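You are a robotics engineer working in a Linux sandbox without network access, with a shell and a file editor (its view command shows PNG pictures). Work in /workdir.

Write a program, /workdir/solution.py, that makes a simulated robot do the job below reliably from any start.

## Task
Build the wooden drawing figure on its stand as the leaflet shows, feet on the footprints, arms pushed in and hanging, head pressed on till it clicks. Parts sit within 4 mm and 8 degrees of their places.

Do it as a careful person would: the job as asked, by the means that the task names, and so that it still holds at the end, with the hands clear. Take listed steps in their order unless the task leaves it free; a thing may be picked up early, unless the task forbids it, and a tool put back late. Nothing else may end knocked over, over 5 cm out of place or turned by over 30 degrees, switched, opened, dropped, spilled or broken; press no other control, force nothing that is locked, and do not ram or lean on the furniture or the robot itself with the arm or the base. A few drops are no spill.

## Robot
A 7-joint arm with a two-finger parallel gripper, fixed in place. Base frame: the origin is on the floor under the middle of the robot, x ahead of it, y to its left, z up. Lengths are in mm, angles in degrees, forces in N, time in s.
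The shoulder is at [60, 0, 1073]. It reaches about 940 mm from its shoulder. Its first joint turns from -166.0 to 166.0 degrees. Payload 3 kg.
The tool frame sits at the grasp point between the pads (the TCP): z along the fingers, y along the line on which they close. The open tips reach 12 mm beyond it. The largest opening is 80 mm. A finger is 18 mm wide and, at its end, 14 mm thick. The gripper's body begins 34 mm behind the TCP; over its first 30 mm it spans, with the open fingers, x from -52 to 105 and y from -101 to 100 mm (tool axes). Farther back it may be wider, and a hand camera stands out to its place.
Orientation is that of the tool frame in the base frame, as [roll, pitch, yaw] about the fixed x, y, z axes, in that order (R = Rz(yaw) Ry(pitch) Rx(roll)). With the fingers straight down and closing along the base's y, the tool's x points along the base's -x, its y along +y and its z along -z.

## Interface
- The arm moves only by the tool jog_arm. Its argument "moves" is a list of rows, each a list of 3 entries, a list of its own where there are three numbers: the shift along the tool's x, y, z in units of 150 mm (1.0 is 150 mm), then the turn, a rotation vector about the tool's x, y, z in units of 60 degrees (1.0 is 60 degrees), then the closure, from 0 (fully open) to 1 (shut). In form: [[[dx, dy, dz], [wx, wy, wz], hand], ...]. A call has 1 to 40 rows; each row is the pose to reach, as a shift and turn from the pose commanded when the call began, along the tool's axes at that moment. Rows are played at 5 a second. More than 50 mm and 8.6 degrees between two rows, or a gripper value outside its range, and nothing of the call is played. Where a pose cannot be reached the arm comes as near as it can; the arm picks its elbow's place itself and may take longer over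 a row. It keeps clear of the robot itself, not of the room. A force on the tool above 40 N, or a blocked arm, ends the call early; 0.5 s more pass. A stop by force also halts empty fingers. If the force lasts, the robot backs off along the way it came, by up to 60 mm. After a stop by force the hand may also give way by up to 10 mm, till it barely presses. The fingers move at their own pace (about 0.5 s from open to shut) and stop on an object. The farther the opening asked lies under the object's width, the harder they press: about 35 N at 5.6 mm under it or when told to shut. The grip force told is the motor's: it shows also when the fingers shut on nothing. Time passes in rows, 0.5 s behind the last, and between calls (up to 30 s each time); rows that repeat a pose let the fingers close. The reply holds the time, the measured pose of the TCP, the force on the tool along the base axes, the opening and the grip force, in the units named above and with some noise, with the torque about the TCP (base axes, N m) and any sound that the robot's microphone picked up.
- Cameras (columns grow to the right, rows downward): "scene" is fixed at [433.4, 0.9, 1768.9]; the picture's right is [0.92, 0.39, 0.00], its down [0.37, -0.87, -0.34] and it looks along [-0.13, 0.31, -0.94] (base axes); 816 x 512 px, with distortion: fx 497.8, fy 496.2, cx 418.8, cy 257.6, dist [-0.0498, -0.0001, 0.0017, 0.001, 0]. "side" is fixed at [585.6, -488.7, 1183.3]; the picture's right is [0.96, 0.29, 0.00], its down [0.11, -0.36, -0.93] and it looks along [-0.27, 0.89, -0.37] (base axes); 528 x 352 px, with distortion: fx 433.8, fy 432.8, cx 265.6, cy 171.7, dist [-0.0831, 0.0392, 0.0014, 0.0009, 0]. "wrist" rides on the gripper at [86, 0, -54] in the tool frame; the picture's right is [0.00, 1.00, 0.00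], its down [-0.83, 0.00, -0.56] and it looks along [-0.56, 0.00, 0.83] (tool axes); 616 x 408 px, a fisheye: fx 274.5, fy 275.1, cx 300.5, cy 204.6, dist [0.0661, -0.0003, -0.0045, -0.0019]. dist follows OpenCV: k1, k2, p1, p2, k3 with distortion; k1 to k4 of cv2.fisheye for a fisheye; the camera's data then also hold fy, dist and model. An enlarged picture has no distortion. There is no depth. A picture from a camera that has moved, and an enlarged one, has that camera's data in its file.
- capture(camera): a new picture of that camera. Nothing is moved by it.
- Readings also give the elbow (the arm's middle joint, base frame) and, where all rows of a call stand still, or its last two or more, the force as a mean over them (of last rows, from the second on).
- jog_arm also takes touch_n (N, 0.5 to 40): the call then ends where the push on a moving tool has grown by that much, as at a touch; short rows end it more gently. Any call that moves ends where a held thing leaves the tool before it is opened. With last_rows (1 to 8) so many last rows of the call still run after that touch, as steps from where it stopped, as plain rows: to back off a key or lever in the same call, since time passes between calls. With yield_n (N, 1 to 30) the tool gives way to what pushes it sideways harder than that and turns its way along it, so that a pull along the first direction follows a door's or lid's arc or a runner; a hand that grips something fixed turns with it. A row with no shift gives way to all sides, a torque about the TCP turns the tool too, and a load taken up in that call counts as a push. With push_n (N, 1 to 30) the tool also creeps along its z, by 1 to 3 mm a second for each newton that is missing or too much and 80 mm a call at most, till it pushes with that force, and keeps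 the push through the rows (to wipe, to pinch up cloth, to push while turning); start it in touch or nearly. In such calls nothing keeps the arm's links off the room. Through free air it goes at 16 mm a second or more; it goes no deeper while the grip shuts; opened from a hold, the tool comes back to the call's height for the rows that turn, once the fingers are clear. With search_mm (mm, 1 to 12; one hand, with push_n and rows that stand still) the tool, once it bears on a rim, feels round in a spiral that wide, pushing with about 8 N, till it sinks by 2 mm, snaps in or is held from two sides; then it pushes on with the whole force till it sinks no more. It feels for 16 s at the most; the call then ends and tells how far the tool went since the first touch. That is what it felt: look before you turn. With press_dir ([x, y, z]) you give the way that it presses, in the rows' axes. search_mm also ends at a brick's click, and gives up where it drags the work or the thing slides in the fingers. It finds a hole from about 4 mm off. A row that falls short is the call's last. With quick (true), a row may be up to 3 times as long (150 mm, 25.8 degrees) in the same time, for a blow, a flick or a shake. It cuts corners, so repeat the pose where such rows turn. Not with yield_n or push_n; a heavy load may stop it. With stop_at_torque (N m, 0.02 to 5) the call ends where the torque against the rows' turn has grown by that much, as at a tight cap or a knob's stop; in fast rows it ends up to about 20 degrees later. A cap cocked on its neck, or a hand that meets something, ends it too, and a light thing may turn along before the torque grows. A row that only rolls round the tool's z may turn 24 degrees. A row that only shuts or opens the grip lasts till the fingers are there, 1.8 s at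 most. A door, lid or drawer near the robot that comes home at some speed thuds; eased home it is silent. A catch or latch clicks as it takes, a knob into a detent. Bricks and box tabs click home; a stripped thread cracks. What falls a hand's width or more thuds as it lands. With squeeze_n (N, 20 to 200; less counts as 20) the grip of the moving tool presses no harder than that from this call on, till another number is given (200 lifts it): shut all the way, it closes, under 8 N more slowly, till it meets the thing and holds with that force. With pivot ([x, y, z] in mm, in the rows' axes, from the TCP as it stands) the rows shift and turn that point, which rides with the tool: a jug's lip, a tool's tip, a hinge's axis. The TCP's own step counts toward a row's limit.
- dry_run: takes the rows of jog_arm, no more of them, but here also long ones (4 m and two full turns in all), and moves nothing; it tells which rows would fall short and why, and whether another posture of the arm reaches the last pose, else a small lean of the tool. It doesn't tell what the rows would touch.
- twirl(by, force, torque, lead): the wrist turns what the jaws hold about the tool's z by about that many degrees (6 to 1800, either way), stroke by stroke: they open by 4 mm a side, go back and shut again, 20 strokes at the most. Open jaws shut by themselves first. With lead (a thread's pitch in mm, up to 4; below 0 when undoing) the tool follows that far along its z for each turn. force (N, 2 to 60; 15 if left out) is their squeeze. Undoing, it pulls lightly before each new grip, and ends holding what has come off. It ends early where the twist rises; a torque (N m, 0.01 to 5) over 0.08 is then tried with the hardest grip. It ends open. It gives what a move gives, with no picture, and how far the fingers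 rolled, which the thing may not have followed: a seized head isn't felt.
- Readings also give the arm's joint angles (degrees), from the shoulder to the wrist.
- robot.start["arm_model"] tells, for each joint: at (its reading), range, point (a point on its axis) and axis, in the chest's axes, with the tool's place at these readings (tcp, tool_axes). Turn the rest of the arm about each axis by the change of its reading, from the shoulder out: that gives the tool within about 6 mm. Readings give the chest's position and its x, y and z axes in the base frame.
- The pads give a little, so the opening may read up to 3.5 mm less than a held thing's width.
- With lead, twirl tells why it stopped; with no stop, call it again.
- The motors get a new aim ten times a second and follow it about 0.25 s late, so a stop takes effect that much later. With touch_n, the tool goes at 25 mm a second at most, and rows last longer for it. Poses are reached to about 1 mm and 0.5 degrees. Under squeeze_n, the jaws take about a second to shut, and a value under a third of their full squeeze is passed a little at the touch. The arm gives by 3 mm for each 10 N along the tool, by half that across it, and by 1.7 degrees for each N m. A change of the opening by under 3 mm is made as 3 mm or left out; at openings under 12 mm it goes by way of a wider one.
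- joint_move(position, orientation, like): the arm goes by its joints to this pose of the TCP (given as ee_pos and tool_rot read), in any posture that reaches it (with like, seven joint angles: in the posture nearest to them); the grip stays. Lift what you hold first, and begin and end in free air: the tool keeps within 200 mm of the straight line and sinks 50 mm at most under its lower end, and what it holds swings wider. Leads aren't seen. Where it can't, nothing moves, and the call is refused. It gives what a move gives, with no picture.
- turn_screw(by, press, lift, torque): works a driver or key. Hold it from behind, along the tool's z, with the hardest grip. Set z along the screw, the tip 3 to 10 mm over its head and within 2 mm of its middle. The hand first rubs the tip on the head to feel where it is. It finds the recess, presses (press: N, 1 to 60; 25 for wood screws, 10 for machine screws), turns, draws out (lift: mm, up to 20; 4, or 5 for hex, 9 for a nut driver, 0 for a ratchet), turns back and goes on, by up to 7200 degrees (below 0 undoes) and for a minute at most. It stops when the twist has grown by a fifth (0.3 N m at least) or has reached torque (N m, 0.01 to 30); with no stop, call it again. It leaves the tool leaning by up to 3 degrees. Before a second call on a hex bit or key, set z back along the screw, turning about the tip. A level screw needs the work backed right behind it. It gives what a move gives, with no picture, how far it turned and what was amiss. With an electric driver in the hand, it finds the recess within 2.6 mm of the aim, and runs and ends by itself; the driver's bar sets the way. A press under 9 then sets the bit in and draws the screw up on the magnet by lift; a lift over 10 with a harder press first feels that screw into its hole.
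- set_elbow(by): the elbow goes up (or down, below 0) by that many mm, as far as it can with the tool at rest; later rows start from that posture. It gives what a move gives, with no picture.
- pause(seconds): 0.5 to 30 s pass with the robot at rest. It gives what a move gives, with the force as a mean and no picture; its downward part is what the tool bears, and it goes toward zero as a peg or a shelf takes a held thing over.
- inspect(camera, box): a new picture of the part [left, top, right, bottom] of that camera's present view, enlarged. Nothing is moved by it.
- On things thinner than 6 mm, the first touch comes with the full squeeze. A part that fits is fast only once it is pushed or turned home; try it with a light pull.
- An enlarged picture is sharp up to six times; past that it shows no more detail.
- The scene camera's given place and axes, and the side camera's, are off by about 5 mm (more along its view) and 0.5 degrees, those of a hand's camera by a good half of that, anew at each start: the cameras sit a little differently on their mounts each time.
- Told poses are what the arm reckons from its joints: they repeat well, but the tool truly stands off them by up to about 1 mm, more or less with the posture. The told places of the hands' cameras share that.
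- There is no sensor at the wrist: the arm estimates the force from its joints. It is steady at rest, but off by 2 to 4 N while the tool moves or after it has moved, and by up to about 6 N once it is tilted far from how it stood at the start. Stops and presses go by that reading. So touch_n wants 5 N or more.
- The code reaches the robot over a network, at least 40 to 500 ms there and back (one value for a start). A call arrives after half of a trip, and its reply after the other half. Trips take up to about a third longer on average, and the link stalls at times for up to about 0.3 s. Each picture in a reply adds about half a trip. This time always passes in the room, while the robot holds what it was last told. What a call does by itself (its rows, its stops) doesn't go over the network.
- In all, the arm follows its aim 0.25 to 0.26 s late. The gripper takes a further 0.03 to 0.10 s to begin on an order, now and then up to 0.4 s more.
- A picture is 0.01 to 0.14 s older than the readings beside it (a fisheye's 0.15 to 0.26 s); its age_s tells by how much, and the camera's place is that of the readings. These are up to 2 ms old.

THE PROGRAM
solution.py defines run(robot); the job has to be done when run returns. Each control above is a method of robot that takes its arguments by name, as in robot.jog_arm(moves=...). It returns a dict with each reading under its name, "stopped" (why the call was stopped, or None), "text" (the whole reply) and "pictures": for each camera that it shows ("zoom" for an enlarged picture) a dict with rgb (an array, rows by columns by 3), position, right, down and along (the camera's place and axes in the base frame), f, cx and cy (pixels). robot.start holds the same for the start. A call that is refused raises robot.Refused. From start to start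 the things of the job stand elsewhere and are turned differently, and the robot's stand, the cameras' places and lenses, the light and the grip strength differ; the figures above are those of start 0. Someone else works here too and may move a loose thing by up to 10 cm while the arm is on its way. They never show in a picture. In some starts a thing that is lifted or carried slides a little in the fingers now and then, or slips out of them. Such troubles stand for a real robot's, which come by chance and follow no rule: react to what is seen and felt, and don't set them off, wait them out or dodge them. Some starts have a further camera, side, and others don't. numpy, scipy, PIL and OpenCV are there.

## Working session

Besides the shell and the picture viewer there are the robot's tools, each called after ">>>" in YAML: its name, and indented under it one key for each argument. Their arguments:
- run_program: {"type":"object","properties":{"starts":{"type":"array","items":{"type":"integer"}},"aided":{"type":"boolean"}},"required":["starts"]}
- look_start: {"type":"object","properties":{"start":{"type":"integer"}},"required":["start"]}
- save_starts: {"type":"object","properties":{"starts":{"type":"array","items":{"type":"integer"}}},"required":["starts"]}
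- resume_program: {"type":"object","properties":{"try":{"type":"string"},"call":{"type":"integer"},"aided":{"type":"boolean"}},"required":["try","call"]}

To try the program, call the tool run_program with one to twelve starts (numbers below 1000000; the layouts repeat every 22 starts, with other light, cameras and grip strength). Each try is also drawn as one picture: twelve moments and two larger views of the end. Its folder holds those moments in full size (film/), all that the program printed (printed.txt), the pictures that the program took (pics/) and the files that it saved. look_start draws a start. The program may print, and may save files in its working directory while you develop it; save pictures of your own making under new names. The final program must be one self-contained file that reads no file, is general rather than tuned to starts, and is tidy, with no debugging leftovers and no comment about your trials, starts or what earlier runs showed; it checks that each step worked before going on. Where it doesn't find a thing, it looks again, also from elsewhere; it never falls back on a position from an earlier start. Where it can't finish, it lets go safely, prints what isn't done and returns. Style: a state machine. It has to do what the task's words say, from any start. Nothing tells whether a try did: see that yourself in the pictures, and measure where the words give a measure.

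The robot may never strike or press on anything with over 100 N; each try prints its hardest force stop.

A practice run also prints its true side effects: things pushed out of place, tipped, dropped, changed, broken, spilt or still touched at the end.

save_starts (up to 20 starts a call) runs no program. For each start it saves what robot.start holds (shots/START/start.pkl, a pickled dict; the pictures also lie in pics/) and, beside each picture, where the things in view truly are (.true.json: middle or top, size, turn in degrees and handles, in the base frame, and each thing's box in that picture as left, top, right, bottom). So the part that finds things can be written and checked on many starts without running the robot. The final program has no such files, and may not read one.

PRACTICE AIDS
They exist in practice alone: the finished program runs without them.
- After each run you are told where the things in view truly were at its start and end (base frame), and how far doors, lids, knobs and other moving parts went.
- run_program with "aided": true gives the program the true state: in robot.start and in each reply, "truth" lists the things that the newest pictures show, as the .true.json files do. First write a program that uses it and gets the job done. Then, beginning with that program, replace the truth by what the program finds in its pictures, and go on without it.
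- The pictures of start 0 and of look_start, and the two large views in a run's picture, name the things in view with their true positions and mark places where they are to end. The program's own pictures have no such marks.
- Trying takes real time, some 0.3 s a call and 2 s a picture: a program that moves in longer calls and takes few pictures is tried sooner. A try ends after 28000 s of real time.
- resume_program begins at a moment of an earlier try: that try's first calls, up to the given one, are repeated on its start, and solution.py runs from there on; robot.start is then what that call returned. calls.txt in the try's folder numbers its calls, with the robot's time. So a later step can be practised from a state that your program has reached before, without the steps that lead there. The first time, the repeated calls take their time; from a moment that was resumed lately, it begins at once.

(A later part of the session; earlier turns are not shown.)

```bash
cd /workdir && cat src/b_chain.py src/c_vision.py
```

```text
# ---------------------------------------------------------------------------------------------------- kinematics

class Chain:
    """The arm's joints: where the links are, and which angles give a pose."""

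    def __init__(self, start):
        model = start["arm_model"]
        chest = np.array(start["chest position"], float)
        self.at = np.array(model["at"], float)
        self.low, self.high = np.array(model["range"], float).T
        self.point = np.array(model["point"], float) + chest
        self.axis = np.array([unit(axis) for axis in model["axis"]])
        self.cross = np.array([np.cross(np.eye(3), axis) for axis in self.axis])
        self.tool = pose(model["tcp"] + chest, Rotation.from_matrix(np.transpose(model["tool_axes"])).as_matrix())

    def forward(self, q):
        """Tool poses, and each joint's point and axis, for rows of angles."""
        change = np.radians(np.atleast_2d(q) - self.at)
        R, t = np.tile(np.eye(3), (len(change), 1, 1)), np.zeros((len(change), 3))
        points, directions = [], []
        for j, K in enumerate(self.cross):
            points.append(R @ self.point[j] + t)
            directions.append(R @ self.axis[j])
            sin, cos = np.sin(change[:, j, None, None]), np.cos(change[:, j, None, None])
            R = R @ (np.eye(3) + sin * K + (1 - cos) * (K @ K))
            t = points[-1] - R @ self.point[j]
        T = np.tile(np.eye(4), (len(change), 1, 1))
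        T[:, :3, :3], T[:, :3, 3] = R, t
        return T @ self.tool, np.stack(points, 1), np.stack(directions, 1)

    def strain(self, q):
        """How far a posture is from an easy one, with the elbow up and no joint near its end."""
        room = np.minimum(q - self.low, self.high - q)
        return (np.sum((np.clip(25 - room, 0, None) / 15) ** 2, -1)
                + (q[..., 2] / 70) ** 2 + (q[..., 4] / 130) ** 2)

    def solve(self, goals, seeds, ease=True, steps=45):
        """Angles for each goal from each seed, and whether they reach it."""
        q = np.array(seeds, float)
        goals = np.broadcast_to(goals, (len(q), 4, 4))
        for step in range(steps + 1):
            T, points, directions = self.forward(q)
            miss = np.hstack([(goals[:, :3, 3] - T[:, :3, 3]) / 300,
                              Rotation.from_matrix(goals[:, :3, :3] @ T[:, :3, :3].transpose(0, 2, 1)).as_rotvec()])
            size = np.linalg.norm(miss, axis=1)
            if step == steps:
                return q, size < 0.002
            Jt = np.concatenate([np.cross(directions, T[:, None, :3, 3] - points) / 300, directions], 2)
            J = Jt.transpose(0, 2, 1)
            inverse = Jt @ np.linalg.inv(J @ Jt + 0.002 * np.eye(6))
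            move = np.degrees(inverse @ (miss * np.minimum(1, 0.5 / (size + 1e-9))[:, None])[..., None])[..., 0]
            if ease and step < steps - 8:
                slope = self.strain(q[:, None] + np.eye(7)) - self.strain(q[:, None] - np.eye(7))
                move -= ((np.eye(7) - inverse @ J) @ np.clip(120 * slope, -8, 8)[..., None])[..., 0]
            q = np.clip(q + move, self.low + 2, self.high - 2)

    def postures(self, goals, dislike):
        """The best posture for each goal, by its strain and by `dislike`, and its strain (infinite where none)."""
        goals = np.reshape(goals, (-1, 4, 4))
        wrist = goals[:, :3, 3] - 210 * goals[:, :3, 2] - self.point[0]
        seeds = np.array([[0, 10, 0, 120, roll, bend, last] for roll, bend in ((0, 50), (80, 60), (-80, 60))
                          for last in (-150, -45, 60)], float)
        q = np.tile(seeds, (len(goals), 1, 1))
        q[:, :, 0] = np.degrees(np.arctan2(wrist[:, 1], wrist[:, 0]))[:, None]
        q, good = self.solve(np.repeat(goals, len(seeds), 0), q.reshape(-1, 7))
        cost = np.where(good, self.strain(q), np.inf).reshape(len(goals), -1)
        best, rows = (cost + dislike(q).reshape(cost.shape)).argmin(1), np.arange(len(goals))
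        return q.reshape(len(goals), -1, 7)[rows, best], cost[rows, best]


# ---------------------------------------------------------------------------------------------------- pictures

def ramp(x, low, high):
    return np.clip((x - low) / (high - low), 0, 1)


def colour_traits(rgb):
    """Warmth (red over blue), redness beyond that of the parts' wood, and brightness of balanced colours."""
    red, green, blue = np.moveaxis(np.log(rgb + 14), -1, 0)
    return red - blue, red - green - 0.39 * (red - blue), rgb[..., 1]


def wood(rgb):
    warmth, redness, light = colour_traits(rgb)
    return ramp(warmth, 0.17, 0.31) * ramp(redness, 0.1, 0.055) * ramp(redness, -0.115, -0.07) * ramp(light, 12, 28)


def cream(rgb):
    warmth, redness, light = colour_traits(rgb)
    return ramp(redness, 0.03, -0.02) * ramp(warmth, 0.03, 0.1) * ramp(light, 30, 50)


def brown(rgb):
    return ramp(colour_traits(rgb)[1], 0.015, 0.05)


def green(rgb):
    warmth, redness, _ = colour_traits(rgb)
    return ramp(redness, -0.04, -0.08) * ramp(warmth, 0.2, 0.12)


def grey(rgb):
    warmth, redness, light = colour_traits(rgb)
    return ramp(np.abs(redness), 0.07, 0.04) * ramp(warmth, 0.22, 0.12) * ramp(light, 45, 75)


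def dark(rgb):
    warmth, redness, light = colour_traits(rgb)
    return ramp(light, 125, 85) * ramp(warmth, 0.08, 0.0) * ramp(redness, -0.07, -0.04)


def white_balance(rgb, otherwise):
    """Channel gains that make the grey boards neutral, judged from the green table top."""
    pixels = cv2.blur(rgb, (5, 5))[::4, ::4].reshape(-1, 3) + 1.0
    u, v = np.log(pixels[:, 0] / pixels[:, 1]), np.log(pixels[:, 2] / pixels[:, 1])
    table = (u + v < -0.18) & (u < 0.02) & (pixels[:, 1] > 60) & (pixels[:, 1] < 235)
    if table.mean() < 0.04:
        return otherwise
    return np.exp([-0.145 - np.median(u[table]), 0, -0.09 - np.median(v[table])])


def balanced(rgb, gains):
    """Balanced colours; where bright light has cut off the red, it is made up from green and blue."""
    colours = (rgb * gains).astype(np.float32)
    red = (colours[..., 1] + 14) ** (1 / 0.61) / (colours[..., 2] + 14) ** (0.39 / 0.61) - 14
    colours[..., 0] = np.where(rgb[..., 0] > 243, np.maximum(colours[..., 0], red), colours[..., 0])
    return colours


def camera_pose(picture):
    R = np.column_stack([picture["right"], picture["down"], picture["along"]])
    return pose(picture["position"], Rotation.from_matrix(R).as_matrix())


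class View:
    """A picture without distortion, with its camera's pose; `covered` marks where the hand is in the way."""

    def __init__(self, picture, gains):
        rgb, self.f = picture["rgb"], picture["f"]
        self.centre = np.array([picture["cx"], picture["cy"]], float)
        self.size = np.array(rgb.shape[1::-1])
        if any(picture.get("dist", ())):
            K = np.array([[self.f, 0, self.centre[0]], [0, picture["fy"], self.centre[1]], [0, 0, 1]])
            plain = np.array([[self.f, 0, self.centre[0]], [0, self.f, self.centre[1]], [0, 0, 1]])
            rgb = cv2.undistort(rgb, K, np.array(picture["dist"], float), None, plain)
        self.gains = white_balance(rgb, gains)
        self.rgb = cv2.GaussianBlur(balanced(rgb, self.gains), (0, 0), 0.8)
        self.told = self.T = camera_pose(picture)
        self.covered = np.zeros(rgb.shape[:2], bool)
        self.maps = {}

    def colour_map(self, colour):
        """How much each pixel has this colour; not a number where it tells nothing."""
        if colour not in self.maps:
            self.maps[colour] = np.where(self.covered, np.nan, colour(self.rgb)).astype(np.float32)
        return self.maps[colour]

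    def project(self, points):
        local = (np.asarray(points) - self.T[:3, 3]) @ self.T[:3, :3]
        return self.f * local[..., :2] / np.maximum(local[..., 2:], 5) + self.centre

    def sample(self, image, pixels, outside):
        """The image's values at these pixels."""
        column, row = np.moveaxis(np.rint(pixels).astype(int), -1, 0)
        within = (column >= 0) & (row >= 0) & (column < self.size[0]) & (row < self.size[1])
        return np.where(within, image[row * within, column * within], outside)

    def on_plane(self, pixels, height):
        rays = np.column_stack([(pixels - self.centre) / self.f, np.ones(len(pixels))]) @ self.T[:3, :3].T
        return self.T[:3, 3] + rays * ((height - self.T[2, 3]) / np.minimum(rays[:, 2:], -1e-3))

    def scale(self, point):
        """Pixels for each mm at this point."""
        return self.f / max((point - self.T[:3, 3]) @ self.T[:3, 2], 5)

    def silhouette(self, pieces, grow=0):
        mask = np.zeros(self.covered.shape, np.uint8)
        for piece in pieces:
            if ((piece - self.T[:3, 3]) @ self.T[:3, 2]).max() > 5:
                hull = cv2.convexHull(np.rint(np.clip(self.project(piece), -2e4, 2e4) * 8).astype(np.int32))
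                cv2.fillConvexPoly(mask, hull, 1, shift=3)
        if grow:
            mask = cv2.dilate(mask, cv2.getStructuringElement(cv2.MORPH_ELLIPSE, (2 * grow + 1,) * 2))
        return mask > 0

    def outline(self, pieces, step):
        """Points on the outline of a body, with their pixels and outward normals in the picture."""
        found, polygons = [], []
        for number, piece in enumerate(pieces):
            pixels = self.project(piece)
            hull = cv2.convexHull(pixels.astype(np.float32), returnPoints=False)[:, 0]
            if len(hull) < 3:
                continue
            sides = pixels[np.roll(hull, -1)] - pixels[hull]
            lengths = np.linalg.norm(sides, axis=1) + 1e-9
            normals = sides[:, ::-1] * [1, -1] / lengths[:, None]
            ends = np.cumsum(lengths)
            stations = np.arange(step / 2, min(ends[-1], 1500 * step), step)
            side = np.searchsorted(ends, stations)
            back = ((ends[side] - stations) / lengths[side])[:, None]
            points = piece[hull[side]] * back + piece[np.roll(hull, -1)[side]] * (1 - back)
            found.append(np.column_stack([points, normals[side], np.full(len(side), number)]))
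            polygons.append((number, normals, np.sum(normals * pixels[hull], 1)))
        found = np.vstack(found + [np.zeros((0, 6))])
        points, normals, owner = found[:, :3], found[:, 3:5], found[:, 5]
        pixels = self.project(points)
        free = np.ones(len(points), bool)
        for number, sides, offsets in polygons:
            free &= (owner == number) | (((pixels + normals) @ sides.T - offsets).max(1) > 0)
        return points[free], pixels[free], normals[free]

    def edges(self, pixels, normals, reach, colour):
        """Along each normal, the offset to the likeliest edge of a body of this colour, and how clear it is."""
        steps = np.arange(-reach - 4, reach + 5)
        line = (pixels[:, None] + steps[:, None] * normals[:, None]).astype(np.float32)
        rgb = cv2.remap(self.rgb, line[..., 0], line[..., 1], cv2.INTER_LINEAR, borderMode=cv2.BORDER_REPLICATE)
        likeness, level = colour(rgb), np.log(rgb + 30)
        i, rows = np.arange(4, len(steps) - 4), np.arange(len(pixels))
        jump = level[:, i + 1] - level[:, i - 1]
        change = np.linalg.norm(jump - 0.6 * jump.mean(2, keepdims=True), axis=2)
        inner, outer = (likeness[:, i - 2] + likeness[:, i - 3]) / 2, (likeness[:, i + 3] + likeness[:, i + 4]) / 2
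        clear = inner * (1 - 0.8 * outer) * change / (change + 0.06)
        best = np.argmax(clear * np.exp(-0.5 * (steps[i] / reach) ** 2), 1)
        at = i[best]
        first, last = rgb[rows, at - 3], rgb[rows, at + 3]
        span = (first - last)[:, None]
        share = np.sum((rgb[rows[:, None], at[:, None] + np.arange(-2, 3)] - last[:, None]) * span, 2)
        share = np.clip(share / (np.sum(span ** 2, 2) + 1e-6), 0, 1)
        return steps[at] - 2.5 + share.sum(1), clear[rows, best]

    def match(self, pieces, reach, colour, hidden, step):
        """Outline points that can be seen, their normals, the offsets to the edges and the edges' clearness."""
        points, pixels, normals = self.outline(pieces, step)
        seen = ~(self.sample(hidden, pixels - 3 * normals, True) | self.sample(hidden, pixels + 3 * normals, True))
        if not seen.any():
            return points[seen], normals[seen], np.zeros(0), np.zeros(0)
        return (points[seen], normals[seen]) + self.edges(pixels[seen], normals[seen], reach, colour)

    def pull(self, points, normals):
        """How many pixels each point moves along its normal for each mm that it moves in the room."""
        local = (points - self.T[:3, 3]) @ self.T[:3, :3]
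        slope = np.column_stack([normals, -np.sum(normals * local[:, :2], 1) / local[:, 2]])
        return (slope * (self.f / local[:, 2:])) @ self.T[:3, :3].T


def doubt(along, about, R=np.eye(3)):
    """The weight of a guess of a pose that is this many mm and degrees unsure, along and about the axes R."""
    weight = np.zeros((6, 6))
    weight[:3, :3] = R @ np.diag(np.ones(3) / np.square(along)) @ R.T
    weight[3:, 3:] = R @ np.diag(np.ones(3) / np.square(about)) @ R.T
    return weight


@dataclass
class Fit:
    T: np.ndarray
    support: float
    seen: int


def edge_equations(view, pieces, about, reach, colour, hidden, step):
    """One row for each outline point: how it moves with the body (6 numbers), its offset from the edge, the edge's
    clearness, and the offsets that count as usual and as right."""
    scale = view.scale(about)
    span = int(np.clip(reach * scale, 3, 70))
    points, normals, offsets, clear = view.match(pieces, span, colour, hidden, step)
    pull, ones = view.pull(points, normals), np.ones(len(points))
    return np.column_stack([pull, np.radians(np.cross(points - about, pull)), offsets, clear,
                            ones * max(0.7, span / 5), ones * max(1.5, 0.3 * scale)])


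def robust_move(rows, weight, away):
    """The move that best meets the rows and a guess, heeding stray rows little, and which rows it meets."""
    J, (offsets, clear, spread, tolerance) = rows[:, :-4], rows[:, -4:].T
    move = np.zeros(len(away))
    for widen in (3, 2, 1.4, 1, 1):
        trust = ramp(clear, 0.05, 0.45) / (1 + ((offsets - J @ move) / (spread * widen)) ** 2) ** 1.5
        trust = trust / (2 * spread) ** 2
        move = np.linalg.solve((J.T * trust) @ J + weight, (J.T * trust) @ offsets - weight @ away)
    return move, (np.abs(offsets - J @ move) < tolerance) & (clear > 0.08)


def fit_pose(views, pieces, guess, weight, reaches, colour=wood, hidden=None, step=5, pivot=None):
    """Moves a body from a guess till its outline lies on the edges in the views, sought within `reaches` (mm).

    The guess's weight holds for the body's middle or for `pivot`. The result's support is the share of the visible
    outline that found an edge.
    """
    hidden = hidden or [view.covered for view in views]
    corners = np.vstack(pieces)
    middle = (corners.min(0) + corners.max(0)) / 2 if pivot is None else pivot
    T, agreed = guess, np.zeros(0)
    for reach in reaches:
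        about, placed = apply(T, middle), [apply(T, p) for p in pieces]
        rows = np.vstack([edge_equations(view, placed, about, reach, colour, mask, step)
                          for view, mask in zip(views, hidden)])
        away = np.r_[about - apply(guess, middle), rotation_vector(T[:3, :3] @ guess[:3, :3].T)]
        move, agreed = robust_move(rows, weight, away)
        T = moved(turn(move[3:], 1, about) @ T, move[:3])
    return Fit(T, float(agreed.mean()) if len(agreed) else 0.0, len(agreed))


def fit_mount(views, stand):
    """How the hand camera truly sits on its mount, from views of the footprints; with the fit of the stand.

    The unknowns are the stand's move, the mount's error and, for each view, how far the arm stands off its readings.
    """
    spread = np.r_[50, 50, 50, 0.01, 0.01, 50, 2.5, 2.5, 4, 0.35, 0.35, 0.35, np.full(3 * len(views), 0.5)]
    error = np.zeros(len(spread))
    for reach in (10, 8, 6, 4, 2, 1, 0.6, 0.6):
        mount, about, rows = moved(turn(error[9:12], 1), error[6:9]), stand[:3, 3], []
        for view, stray, own in zip(views, error[12:].reshape(-1, 3), np.eye(len(views))):
            view.T = moved(view.told @ mount, stray)
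            body = edge_equations(view, [apply(stand, p) for p in FOOTPRINTS], about, reach, cream, view.covered, 6)
            pull, R = body[:, :3], view.T[:3, :3]
            swing = body[:, 3:6] + np.radians(np.cross(about - view.T[:3, 3], pull))
            rows.append(np.column_stack([body[:, :6], -pull @ R, -swing @ R, np.kron(own, -pull), body[:, 6:]]))
        move, agreed = robust_move(np.vstack(rows), np.diag(spread ** -2), error)
        stand = moved(turn(move[3:6], 1, about) @ stand, move[:3])
        error[6:] += move[6:]
    return mount, Fit(stand, float(agreed.mean()) if len(agreed) else 0.0, len(agreed))
```

```bash
cd /workdir && cat src/d_find.py src/e_room.py src/e_tell.py
```

```text
# ---------------------------------------------------------------------------------------------------- finding things

class Field:
    """How much the cells of a block of the room show a colour in the views: 1 fully, -1 not at all, 0 unseen.

    In a strict field a cell must show the colour in all views that tell, and two must tell.
    """

    def __init__(self, views, centre, radius, reach, cell, strict=False):
        self.views, self.cell, self.strict = views, cell, strict
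        count = math.ceil((radius + reach) / cell) + 1
        self.side = 2 * count + 1
        self.cells = grid(*[np.arange(-count, count + 1) * cell] * 2) + centre[:2]
        self.inner = np.linalg.norm(self.cells - centre[:2], axis=1) <= radius
        self.layers = {}

    def layer(self, colour, height):
        level = round(height / self.cell * 2) if not self.strict else 2 * round(height / self.cell)
        if (colour, level) not in self.layers:
            points = np.column_stack([self.cells, np.full(len(self.cells), level * self.cell / 2)])
            values = np.array([v.sample(v.colour_map(colour), v.project(points), np.nan) for v in self.views])
            telling = np.sum(~np.isnan(values), 0)
            value = np.fmin.reduce(values, 0) if self.strict else np.nansum(values, 0) / np.maximum(telling, 1)
            self.layers[colour, level] = np.where(telling > self.strict, 2 * value - 1, 0).astype(np.float32)
        return self.layers[colour, level]

    def score(self, probes, T, places):
        """The weighted agreement with probes (points, colour, weight) of a body at T, shifted onto each place."""
        total = np.zeros(len(places), np.float32)
        for points, colour, weight in probes:
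            for x, y, z in apply(T, points):
                offset = round(x / self.cell) * self.side + round(y / self.cell)
                total += self.layer(colour, z)[places + offset] * (weight / len(points))
        return total

    def search(self, probes, attitudes, where, least, count=1, apart=20):
        """The best poses with a score of `least` or more, from the attitudes shifted onto the cells `where`."""
        places = np.flatnonzero(where & self.inner)
        scores = np.array([self.score(probes, T, places) for T in attitudes])
        found = []
        while len(found) < count and scores.size and scores.max() >= least:
            which, place = np.unravel_index(scores.argmax(), scores.shape)
            found.append(moved(attitudes[which], np.r_[self.cells[places[place]], 0]))
            alike = [np.trace(T[:3, :3].T @ attitudes[which][:3, :3]) > 1.5 or apart > 100 for T in attitudes]
            near = np.linalg.norm(self.cells[places] - self.cells[places[place]], axis=1) < apart
            scores[np.ix_(alike, near)] = -np.inf
        return found


def headings(height, step, span=360):
    return [shift(z=height) @ turn(Z, yaw) for yaw in np.arange(0, span, step)]


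def standing_doubt(along, about):
    return doubt((along, along, 0.5), (0.05, 0.05, about))


def some(points, count):
    return points[np.random.default_rng(0).permutation(len(points))[:count]]


def find_stand(views, table_height, centre, radius):
    """The stand, as a brown disc with two pale footprints on the green table; or None."""
    field = Field(views, centre, radius, 100, 5)
    prints = grid((-17, 17), (-30, -20, -10, 0, 8), (0,))
    probes = [(lathe((0, 48), (0, 63))[::3], brown, 0.4), (prints, brown, -0.3), (lathe((-22, 95))[::2], green, 0.3)]
    top = table_height + 22
    discs = field.score(probes[::2], shift(z=top), np.flatnonzero(field.inner))
    likely = np.zeros(len(field.cells), bool)
    likely[field.inner] = discs > max(0.3, discs.max() - 0.15)
    for T in field.search(probes, headings(top, 8), likely, 0.5):
        disc = fit_pose(views, SHAPES["stand"].pieces[:1], T, standing_doubt(6, 0.1), (10, 5, 3), brown)
        fits = [fit_pose(views, FOOTPRINTS, disc.T @ turn(Z, yaw), standing_doubt(1.5, 8), (4, 3, 2), cream)
                for yaw in (0, 180)]
        return Thing("stand", max(fits, key=lambda fit: fit.support).T)
    return None


def find_leaflet(views, table_height, centre):
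    """The leaflet, as a pale leaning sheet with green table before it and at both sides; or None."""
    field = Field(views, centre, 450, 330, 10)
    top = SHAPES["leaflet"].pieces[0][-1] * [0, 1, 1]
    face = np.vstack([grid((-195, -100, 0, 100, 195), (0,), (0,)) + top * share for share in (0.05, 0.25, 0.5)])
    probes = [(face, green, -0.2), (face, grey, 0.2), (grid(np.linspace(-190, 190, 9), (-18,), (0,)), green, 0.3),
              (grid((-235, 235), (-10, 15, 40), (0,)), green, 0.3)]
    for T in field.search(probes, headings(table_height, 4), field.inner, 0.55):
        fit = fit_pose(views, SHAPES["leaflet"].pieces, T, standing_doubt(15, 4), (20, 10, 5, 3), grey, step=10)
        return Thing("leaflet", fit.T)
    return None


def find_boards(views, table_height, centre, radius, leaflet):
    """The grey boards that the parts are laid out on."""
    field = Field(views, centre, radius, 230, 10)
    rim = np.array([p for p in grid(np.linspace(-1, 1, 5), np.linspace(-1, 1, 5), (0,)) if np.abs(p).max() == 1])
    probes = [(np.vstack([rim * [115, 135, 0], rim * [60, 70, 0]]), grey, 0.55), (rim * [146, 166, 0], grey, -0.25),
              (rim * [146, 166, 0], green, 0.2)]
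    before_leaflet = (field.cells - leaflet.T[:2, 3]) @ leaflet.T[:2, 1] < 0
    attitudes = [T @ turn(Z, azimuth_of(leaflet.T[:3, 0]) - 90) for T in headings(table_height + 9, 4, 180)]
    poses = field.search(probes, attitudes, before_leaflet, 0.55, 2, 250)
    return [Thing("board", fit_pose(views, SHAPES["board"].pieces, T, standing_doubt(15, 5), (20, 10, 4, 2), grey,
                                    step=10).T) for T in poses]


def find_hanger(views, board):
    """The dark T that stands on one of the boards; or None."""
    shape = SHAPES["hanger"]
    field = Field(views, board.T[:3, 3], 190, 50, 5, strict=True)
    core = np.vstack([grid((0,), (0,), np.arange(40, 150, 10)), grid(np.arange(-24, 25, 8), (-5, 5), (140,))])
    probes = [(core, dark, 0.6), (some(shape.around[shape.around[:, 2] > 90], 40), dark, -0.4)]
    height = board.T[2, 3]
    for T in field.search(probes, headings(height, 15, 180), field.layer(dark, height + 140) > -0.5, 0.35):
        return Thing("hanger", fit_pose(views, shape.pieces, T, standing_doubt(6, 10), (8, 4, 2, 1), dark).T)
    return None


class TableTop:
    """Where the table is."""

    def __init__(self, views, table_height, centre, things):
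        field = Field(views, centre, 900, 0, 8)
        self.corner, self.cell = field.cells[0], field.cell
        top = field.layer(green, table_height) > 0
        for thing in things:
            local = apply(invert(thing.T), np.column_stack([field.cells, np.zeros(len(top))]))
            top |= np.all(np.abs(local[:, :2]) < thing.shape.high[:2], 1)
        top = ndimage.binary_opening(top.reshape(field.side, -1))
        top = ndimage.binary_fill_holes(ndimage.binary_closing(top, iterations=3))
        self.inland = (ndimage.distance_transform_edt(top) - ndimage.distance_transform_edt(~top)) * self.cell

    def depth(self, points):
        """How far within the table's edge points lie."""
        index = np.rint((points[:, :2] - self.corner) / self.cell).astype(int)
        return self.inland[tuple(np.clip(index, 0, len(self.inland) - 1).T)]


def parts_map(view, room):
    """Where a view shows the parts' wood; not a number where they would be hidden or like what is behind them."""
    likeness = wood(view.rgb)
    pixels = grid(*[np.arange(0, n, 4) + 1.5 for n in view.size[::-1]])[:, ::-1]
    beside = room.table.depth(view.on_plane(pixels, room.table_height)) < 10
    beside = cv2.resize(beside.reshape(-(-view.size[::-1] // 4)).astype(np.uint8), view.size, None, 0, 0, 0) > 0
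    woody = beside | view.silhouette(room.leaflet.pieces + room.stand.pieces, 3)
    woody |= view.silhouette([piece for part in room.built.values() for piece in part.pieces], 3)
    hiding = view.silhouette(room.hanger.pieces, 2) if room.hanger else False
    return np.where(view.covered | (woody & (likeness > 0.1)) | (hiding & (likeness < 0.5)), np.nan, likeness)


def resting_attitudes(kind, up, step, height):
    """The part at rest in this way on a top of this height, at all headings, with its middle over the origin."""
    shape = SHAPES[kind]
    T = pose(R=axes(up, X if abs(unit(up)[0]) < 0.4 else Z).T)
    middle = apply(T, shape.middle)
    T = moved(T, [-middle[0], -middle[1], -apply(T, shape.corners)[:, 2].min()])
    return [heading_pose @ T for heading_pose in headings(height, step)]


def hiding_masks(views, thing, others):
    """For each view, where the hand or things nearer to the camera hide this thing."""
    masks = []
    for view in views:
        camera = view.T[:3, 3]
        nearer = [o for o in others if np.linalg.norm(o.middle - camera) < np.linalg.norm(thing.middle - camera)]
        masks.append(view.covered | view.silhouette([piece for o in nearer for piece in o.pieces], 2))
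    return masks


def wood_share(views, thing):
    """How much of a part's silhouettes shows wood."""
    values = np.concatenate([view.colour_map(wood)[view.silhouette(thing.pieces)] for view in views])
    values = values[~np.isnan(values)]
    return values.mean() if len(values) else 0.0


def overlap(a, b):
    return np.mean(b.shape.distance(apply(invert(b.T) @ a.T, some(a.shape.inside, 150)))[0] < 0)


def settle(part, room):
    """Sets a part upright if it nearly is, and down on what lies under it."""
    if angle_between(part.T[:3, 2], Z) < (13 if part.kind == "waist ball" else 5):
        part.T = pose(part.middle, axes(Z, part.T[:3, 0])) @ pose(-part.shape.middle)
    part.T = moved(part.T, -Z * np.clip(np.min(part.corners[:, 2] - room.ground(part.corners)), -3, 3))


def shows_strays(view, room):
    """Whether a view shows wood where no part is known to be."""
    mm = view.scale(view.on_plane(view.centre[None], room.table_height)[0])
    known = view.silhouette([piece for part in room.loose for piece in part.pieces], round(5 * mm))
    strays = ndimage.binary_opening((parts_map(view, room) > 0.6) & ~known, iterations=math.ceil(2.5 * mm))
    return strays.sum() > 120 * mm ** 2


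def find_parts(views, room, centre, radius, wanted):
    """The loose parts round a place, at most so many of each kind as `wanted` lists, and the wood left unexplained.

    The room is carved down to the cells that are wood in all views. Each way of resting that fits there is moved
    onto the pictures' edges, and those that meet them best are kept.
    """
    for view in views:
        view.maps[wood] = parts_map(view, room)
    field = Field(views, centre, radius, 95, 3, strict=True)
    heights = room.table_height + np.arange(6, 130, 3)
    solid = np.array([field.layer(wood, z) > 0.2 for z in heights]) & (room.table.depth(field.cells) > -25)
    where = ndimage.binary_dilation(solid[:14].any(0).reshape(field.side, -1), iterations=2).ravel()
    hanger = [room.hanger] if room.hanger else []
    tops = {room.table_height, room.table_height + 9}
    if np.linalg.norm(room.stand.T[:2, 3] - centre[:2]) < radius:
        tops.add(room.stand.T[2, 3])
    candidates = []
    for kind in set(wanted):
        shape = SHAPES[kind]
        probes = [(some(shape.inside, 50), wood, 0.65), (some(shape.around, 40), wood, -0.35)]
        for up, step in RESTING[kind]:
            attitudes = [T for top in tops for T in resting_attitudes(kind, up, step, top)]
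            for T in field.search(probes, attitudes, where, 0.3, 5):
                part = Thing(kind, T)
                hidden = hiding_masks(views, part, hanger)
                fit = fit_pose(views, shape.pieces, T, doubt(5, 12), (7, 4, 2, 1), hidden=hidden, step=4)
                part.T = fit.T
                if fit.support > 0.4 and abs(np.min(part.corners[:, 2] - room.ground(part.corners))) < 6:
                    candidates.append((fit.support + wood_share(views, part), part))
    parts = []
    for quality, part in sorted(candidates, key=lambda c: -c[0]):
        room_left = sum(other.kind == part.kind for other in parts) < wanted.count(part.kind)
        if quality > 1.5 and room_left and all(max(overlap(part, o), overlap(o, part)) < 0.15 for o in parts):
            parts.append(part)
    for part in parts:
        hidden = hiding_masks(views, part, parts + hanger)
        part.T = fit_pose(views, part.shape.pieces, part.T, doubt(3, 6), (2, 1), hidden=hidden, step=3).T
        settle(part, room)
    level, cell = np.nonzero(ndimage.binary_erosion(solid.reshape(len(solid), field.side, -1)).reshape(solid.shape))
    left = np.column_stack([field.cells[cell], heights[level]])
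    for thing in parts + list(room.built.values()) + room.fixtures():
        left = left[cKDTree(thing.skin).query(left)[0] > 22]
    return parts, left


# ---------------------------------------------------------------------------------------------------- the room

def hand_boxes(gap, margin):
    """The hand as boxes (low and high corners in the tool frame), grown by `margin` safety margins.

    The fingers come first, then the body, the box at its back, the camera, the flange, its handle and its lead.
    """
    y = gap / 2
    finger = np.array([[-9, y, -8, 9, y + 14, 11.4, 2], [-10, y + 1, -21, 10, y + 21, -8, 2.5],
                       [-11, y + 1, -34, 11, y + 27, -21, 3]])
    boxes = np.vstack([finger, finger[:, [0, 4, 2, 3, 1, 5, 6]] * [1, -1, 1, 1, -1, 1, 1],
                       [[-21, -103, -102, 21, 103, -34, 5], [-32, -50, -102, 32, 50, -76, 5],
                        [-53, -18, -82, 0, 18, -39, 5], [0, -18, -102, 112, 18, -40, 5],
                        [-45, -45, -165, 45, 45, -100, 6], [-66, -72, -150, 0, 0, -106, 4],
                        [-8, 0, -128, 8, 103, -100, 4]]])
    return boxes[:, :3] - margin * boxes[:, 6:], boxes[:, 3:6] + margin * boxes[:, 6:]


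def hand_pieces(gap, margin=1):
    corners = box((0, 0, 0), (1, 1, 1))
    return [low + corners * (high - low) for low, high in zip(*hand_boxes(gap, margin))]


class Cloud:
    """Points on things, sorted into cells so that only those near the hand need be looked at."""

    def __init__(self, points, cell=12):
        _, first, self.cell_of = np.unique(points // cell, axis=0, return_index=True, return_inverse=True)
        self.points, self.span = points.T.astype(np.float32), 1.5 * cell
        self.samples = self.points[:, first]

    def from_hand(self, tools, gap, margin=1):
        """For each tool pose, how far the hand stays from the points (about, 30 at most; below 0 it hits one)."""
        low, high = (corner.astype(np.float32).T[..., None] for corner in hand_boxes(gap, margin))
        middle, half = (low + high) / 2, (high - low) / 2

        def distances(tool, points):
            x, y, z = np.abs((tool[:3, :3].T @ (points - tool[:3, 3:]))[:, None] - middle) - half
            return np.maximum(np.maximum(x, y), z).min(0)

        nearest = []
        for tool in np.reshape(tools, (-1, 4, 4)).astype(np.float32):
            cells = np.flatnonzero(np.abs(self.samples - tool[:3, 3:]).max(0) < 230)
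            rough = distances(tool, self.samples[:, cells])
            bound = rough.min(initial=30)
            if bound >= 0:
                near = np.zeros(self.samples.shape[1], bool)
                near[cells[rough < bound + self.span]] = True
                bound = distances(tool, self.points[:, near[self.cell_of.ravel()]]).min(initial=30)
            nearest.append(bound)
        return np.array(nearest, float)


class Room:
    """What is known of the table and the things on it."""

    def __init__(self):
        self.table_height = NOMINAL_TABLE_HEIGHT
        self.table = None
        self.stand = self.leaflet = self.hanger = None
        self.boards, self.loose, self.built = [], [], {}
        self.clutter = np.zeros((0, 3))

    def fixtures(self):
        return [thing for thing in (self.stand, self.leaflet, self.hanger) if thing]

    def parts(self):
        return self.loose + list(self.built.values())

    def ground(self, points):
        """The height of what lies under each point: table, board or stand."""
        height = np.full(points.shape[:-1], float(self.table_height))
        for board in self.boards:
            within = np.all(np.abs(apply(invert(board.T), points)[..., :2]) < board.shape.high[:2] + 2, -1)
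            height[within] = board.T[2, 3]
        if self.stand:
            within = np.linalg.norm(points[..., :2] - self.stand.T[:2, 3], axis=-1) < self.stand.shape.high[0] + 2
            height[within] = self.stand.T[2, 3]
        return height

    def headroom(self, points):
        """How far points are above the ground and before the wall; till the leaflet is seen, above all things."""
        if not self.leaflet:
            return points[..., 2] - self.table_height - TALLEST_THING
        before_wall = self.leaflet.shape.high[1] - apply(invert(self.leaflet.T), points)[..., 1]
        return np.minimum(points[..., 2] - self.ground(points), before_wall)

    def obstacles(self, without=None):
        pins = [apply(board.T, BOARD_PINS) for board in self.boards
                if not self.hanger or np.linalg.norm(self.hanger.T[:3, 3] - board.T[:3, 3]) > 200]
        things = [thing.skin for thing in self.fixtures() + self.parts() if thing is not without]
        return np.vstack([self.clutter] + pins + things)

    def drawn(self, name):
        """A slot's pose as the leaflet shows it."""
        return self.stand.T @ SLOTS[name].T

    def seat(self, slot):
        """A slot's pose on its carriers as they were last seen."""
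        T = self.drawn(slot.name)
        if not slot.carriers:
            return T
        if slot.kind == "arm":
            return self.built["chest block"].T @ invert(self.drawn("chest block")) @ T
        tips = [Z * self.built[name].shape.high[2] for name in slot.carriers]
        seen = np.array([apply(self.built[name].T, tip) for name, tip in zip(slot.carriers, tips)])
        drawn = np.array([apply(self.drawn(name), tip) for name, tip in zip(slot.carriers, tips)])
        twist = azimuth_of((seen[-1] - seen[0]) @ T[:3, :3]) if len(tips) > 1 else 0
        return moved(T @ turn(Z, twist), np.mean(seen - drawn, 0))

    def misfit(self, slot):
        """How far a built part stands out of its seat, and how far it is turned about its peg where that matters."""
        local = invert(self.seat(slot)) @ self.built[slot.name].T
        spin = rotation_vector(local[:3, :3]) @ slot.axis
        return local[:3, 3] @ slot.axis, 0.0 if slot.kind in ROUND else spin

    def open_slots(self):
        """The empty slots of the first step that is not done."""
        return next(filter(None, ([slot for slot in step if slot.name not in self.built] for step in STEPS)), [])

    def with_built(self, part, slot):
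        """The room as it will be once this loose part is in that slot."""
        room = copy.copy(self)
        room.loose = [other for other in self.loose if other is not part]
        room.built = {**self.built, slot.name: Thing(slot.kind, self.seat(slot))}
        return room


class Clearance:
    """Tells how near the robot comes to the room's things, leaving one of them out."""

    def __init__(self, room, chain, without=None):
        self.room, self.chain = room, chain
        points = np.vstack([room.obstacles(without), np.zeros(3)])
        self.cloud, self.tree = Cloud(points), cKDTree(points)

    def of_hand(self, tools, gaps):
        """The hand's distance from things at these poses and openings; below 0 also in the ground or the wall."""
        tools = np.reshape(tools, (-1, 4, 4))
        gaps, distance = np.broadcast_to(gaps, len(tools)), np.zeros(len(tools))
        for gap in np.unique(gaps):
            rows = np.flatnonzero(gaps == gap)
            depth = self.room.headroom(apply(tools[rows], np.vstack(hand_pieces(gap)))).min(1)
            distance[rows] = np.where(depth < 0, depth, np.inf)
            rows = rows[depth > -5]
            distance[rows] = np.minimum(distance[rows], self.cloud.from_hand(tools[rows], gap))
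        return distance

    def of_load(self, poses, shape):
        """The distance from things of a carried part at these poses."""
        points = apply(np.reshape(poses, (-1, 4, 4)), shape.skin[::3])
        return np.minimum(self.tree.query(points, distance_upper_bound=60)[0].min(1), 60) - 2

    def of_links(self, q):
        """The distance from things of the wrist and the forearm, taken as balls."""
        tools, joints, directions = self.chain.forward(q)
        elbow, wrist, hinge = joints[:, 3], joints[:, 4], directions[:, 5]
        balls = [(apply(tools, [[0, 0, z]])[:, 0], 55) for z in (-190, -245)]
        balls += [(wrist + side * hinge, 66) for side in (-65, 0, 65)]
        balls += [(wrist + share * (elbow - wrist), 95) for share in (0.25, 0.5, 0.75, 1)]
        return np.min([np.minimum(self.tree.query(centre, distance_upper_bound=radius + 30)[0],
                                  self.room.headroom(centre)) - radius for centre, radius in balls], 0)


# ---------------------------------------------------------------------------------------------------- measuring

FINE = (4, 2, 1, 0.5, 0.5)
WIDE = (12, 7, 4, 2, 1, 0.5)


def best_fit(fit_from, guess, other_guesses):
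    """The fit from a guess; if that is poor, the best of it and of the fits from other guesses."""
    fit = fit_from(guess, FINE)
    if fit.support > GOOD_SUPPORT:
        return fit
    fits = [fit] + [fit_from(T, WIDE) for T in [guess, *other_guesses]]
    return max(fits, key=lambda fit: fit.support * min(1.0, fit.seen / (0.6 * fits[0].seen + 1)))


def masks_of(views, things):
    """For each view, where the hand or one of these things is."""
    pieces = [piece for thing in things for piece in thing.pieces]
    return [view.covered | view.silhouette(pieces, 3) for view in views]


def measure_loose(views, room, part):
    """The fit of a loose part near where it was last seen."""
    upright = part.T[2, 2] > 0.999
    weight = doubt((4, 4, 0.7 if len(views) > 1 else 0.05), (0.1, 0.1, 5) if upright else (0.5, 0.5, 5))
    hidden = hiding_masks(views, part, room.parts() + [room.hanger] * bool(room.hanger))
    return best_fit(lambda T, reaches: fit_pose(views, part.shape.pieces, T, weight, reaches, hidden=hidden),
                    part.T, [])


def measure_held(view, tool, part):
    """The fit of the part in the jaws, which may have slid or turned between the pads."""
    weight = doubt((1.5, 1, 1.5), (1, 3, 1), tool[:3, :3])
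    slid = [moved(turn(tool[:3, 1], angle, tool[:3, 3]) @ part.T, -Z * drop)
            for angle in (0, 12, -12, 25, -25, 40, -40) for drop in (0, 9)]
    return best_fit(lambda T, reaches: fit_pose([view], part.shape.pieces, T, weight, reaches), part.T, slid[1:])


def measure_built(views, room, slot, turning=True):
    """The fit of a built part, which may stand out of its seat or, if `turning`, be turned about its peg."""
    part = room.built[slot.name]
    free = slot.axis ** 2 * (turning and slot.kind not in ROUND)
    weight = doubt((3, 3, 3), 0.1 + 10 * free, part.T[:3, :3])
    hidden = masks_of(views, [other for other in room.parts() + [room.hanger] if other and other is not part])
    turned = [part.T @ turn(slot.axis, a) for a in (15, -15, 30, -30, 50, -50, 75, -75)] if free.any() else []
    return best_fit(lambda T, reaches: fit_pose(views, part.shape.pieces, T, weight, reaches, hidden=hidden,
                                                pivot=np.zeros(3)), part.T, turned)


def measure_footprints(views, room):
    """The fit of the stand, by what shows of its footprints."""
    hidden, weight = masks_of(views, room.parts()), doubt((3, 3, 0.7), (0.01, 0.01, 0.05))
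    return best_fit(lambda T, reaches: fit_pose(views, FOOTPRINTS, T, weight, reaches, cream, hidden), room.stand.T, [])


def find_figure(views, room):
    """The pose of the stand, with what is built on it, after it may have been moved; or None."""
    stand = find_stand(views, room.table_height, room.stand.T[:3, 3], 150)
    if not stand or not room.built:
        return stand and stand.T
    pieces = [apply(invert(room.stand.T), piece) for part in room.built.values() for piece in part.pieces]
    upright = pose(stand.T[:3, 3], room.stand.T[:3, :3])
    fit = best_fit(lambda T, reaches: fit_pose(views, pieces, T, standing_doubt(3, 10), reaches), upright,
                   [upright @ turn(Z, yaw) for yaw in range(20, 360, 20)])
    return fit.T if fit.support > LEAST_SUPPORT else stand.T
```

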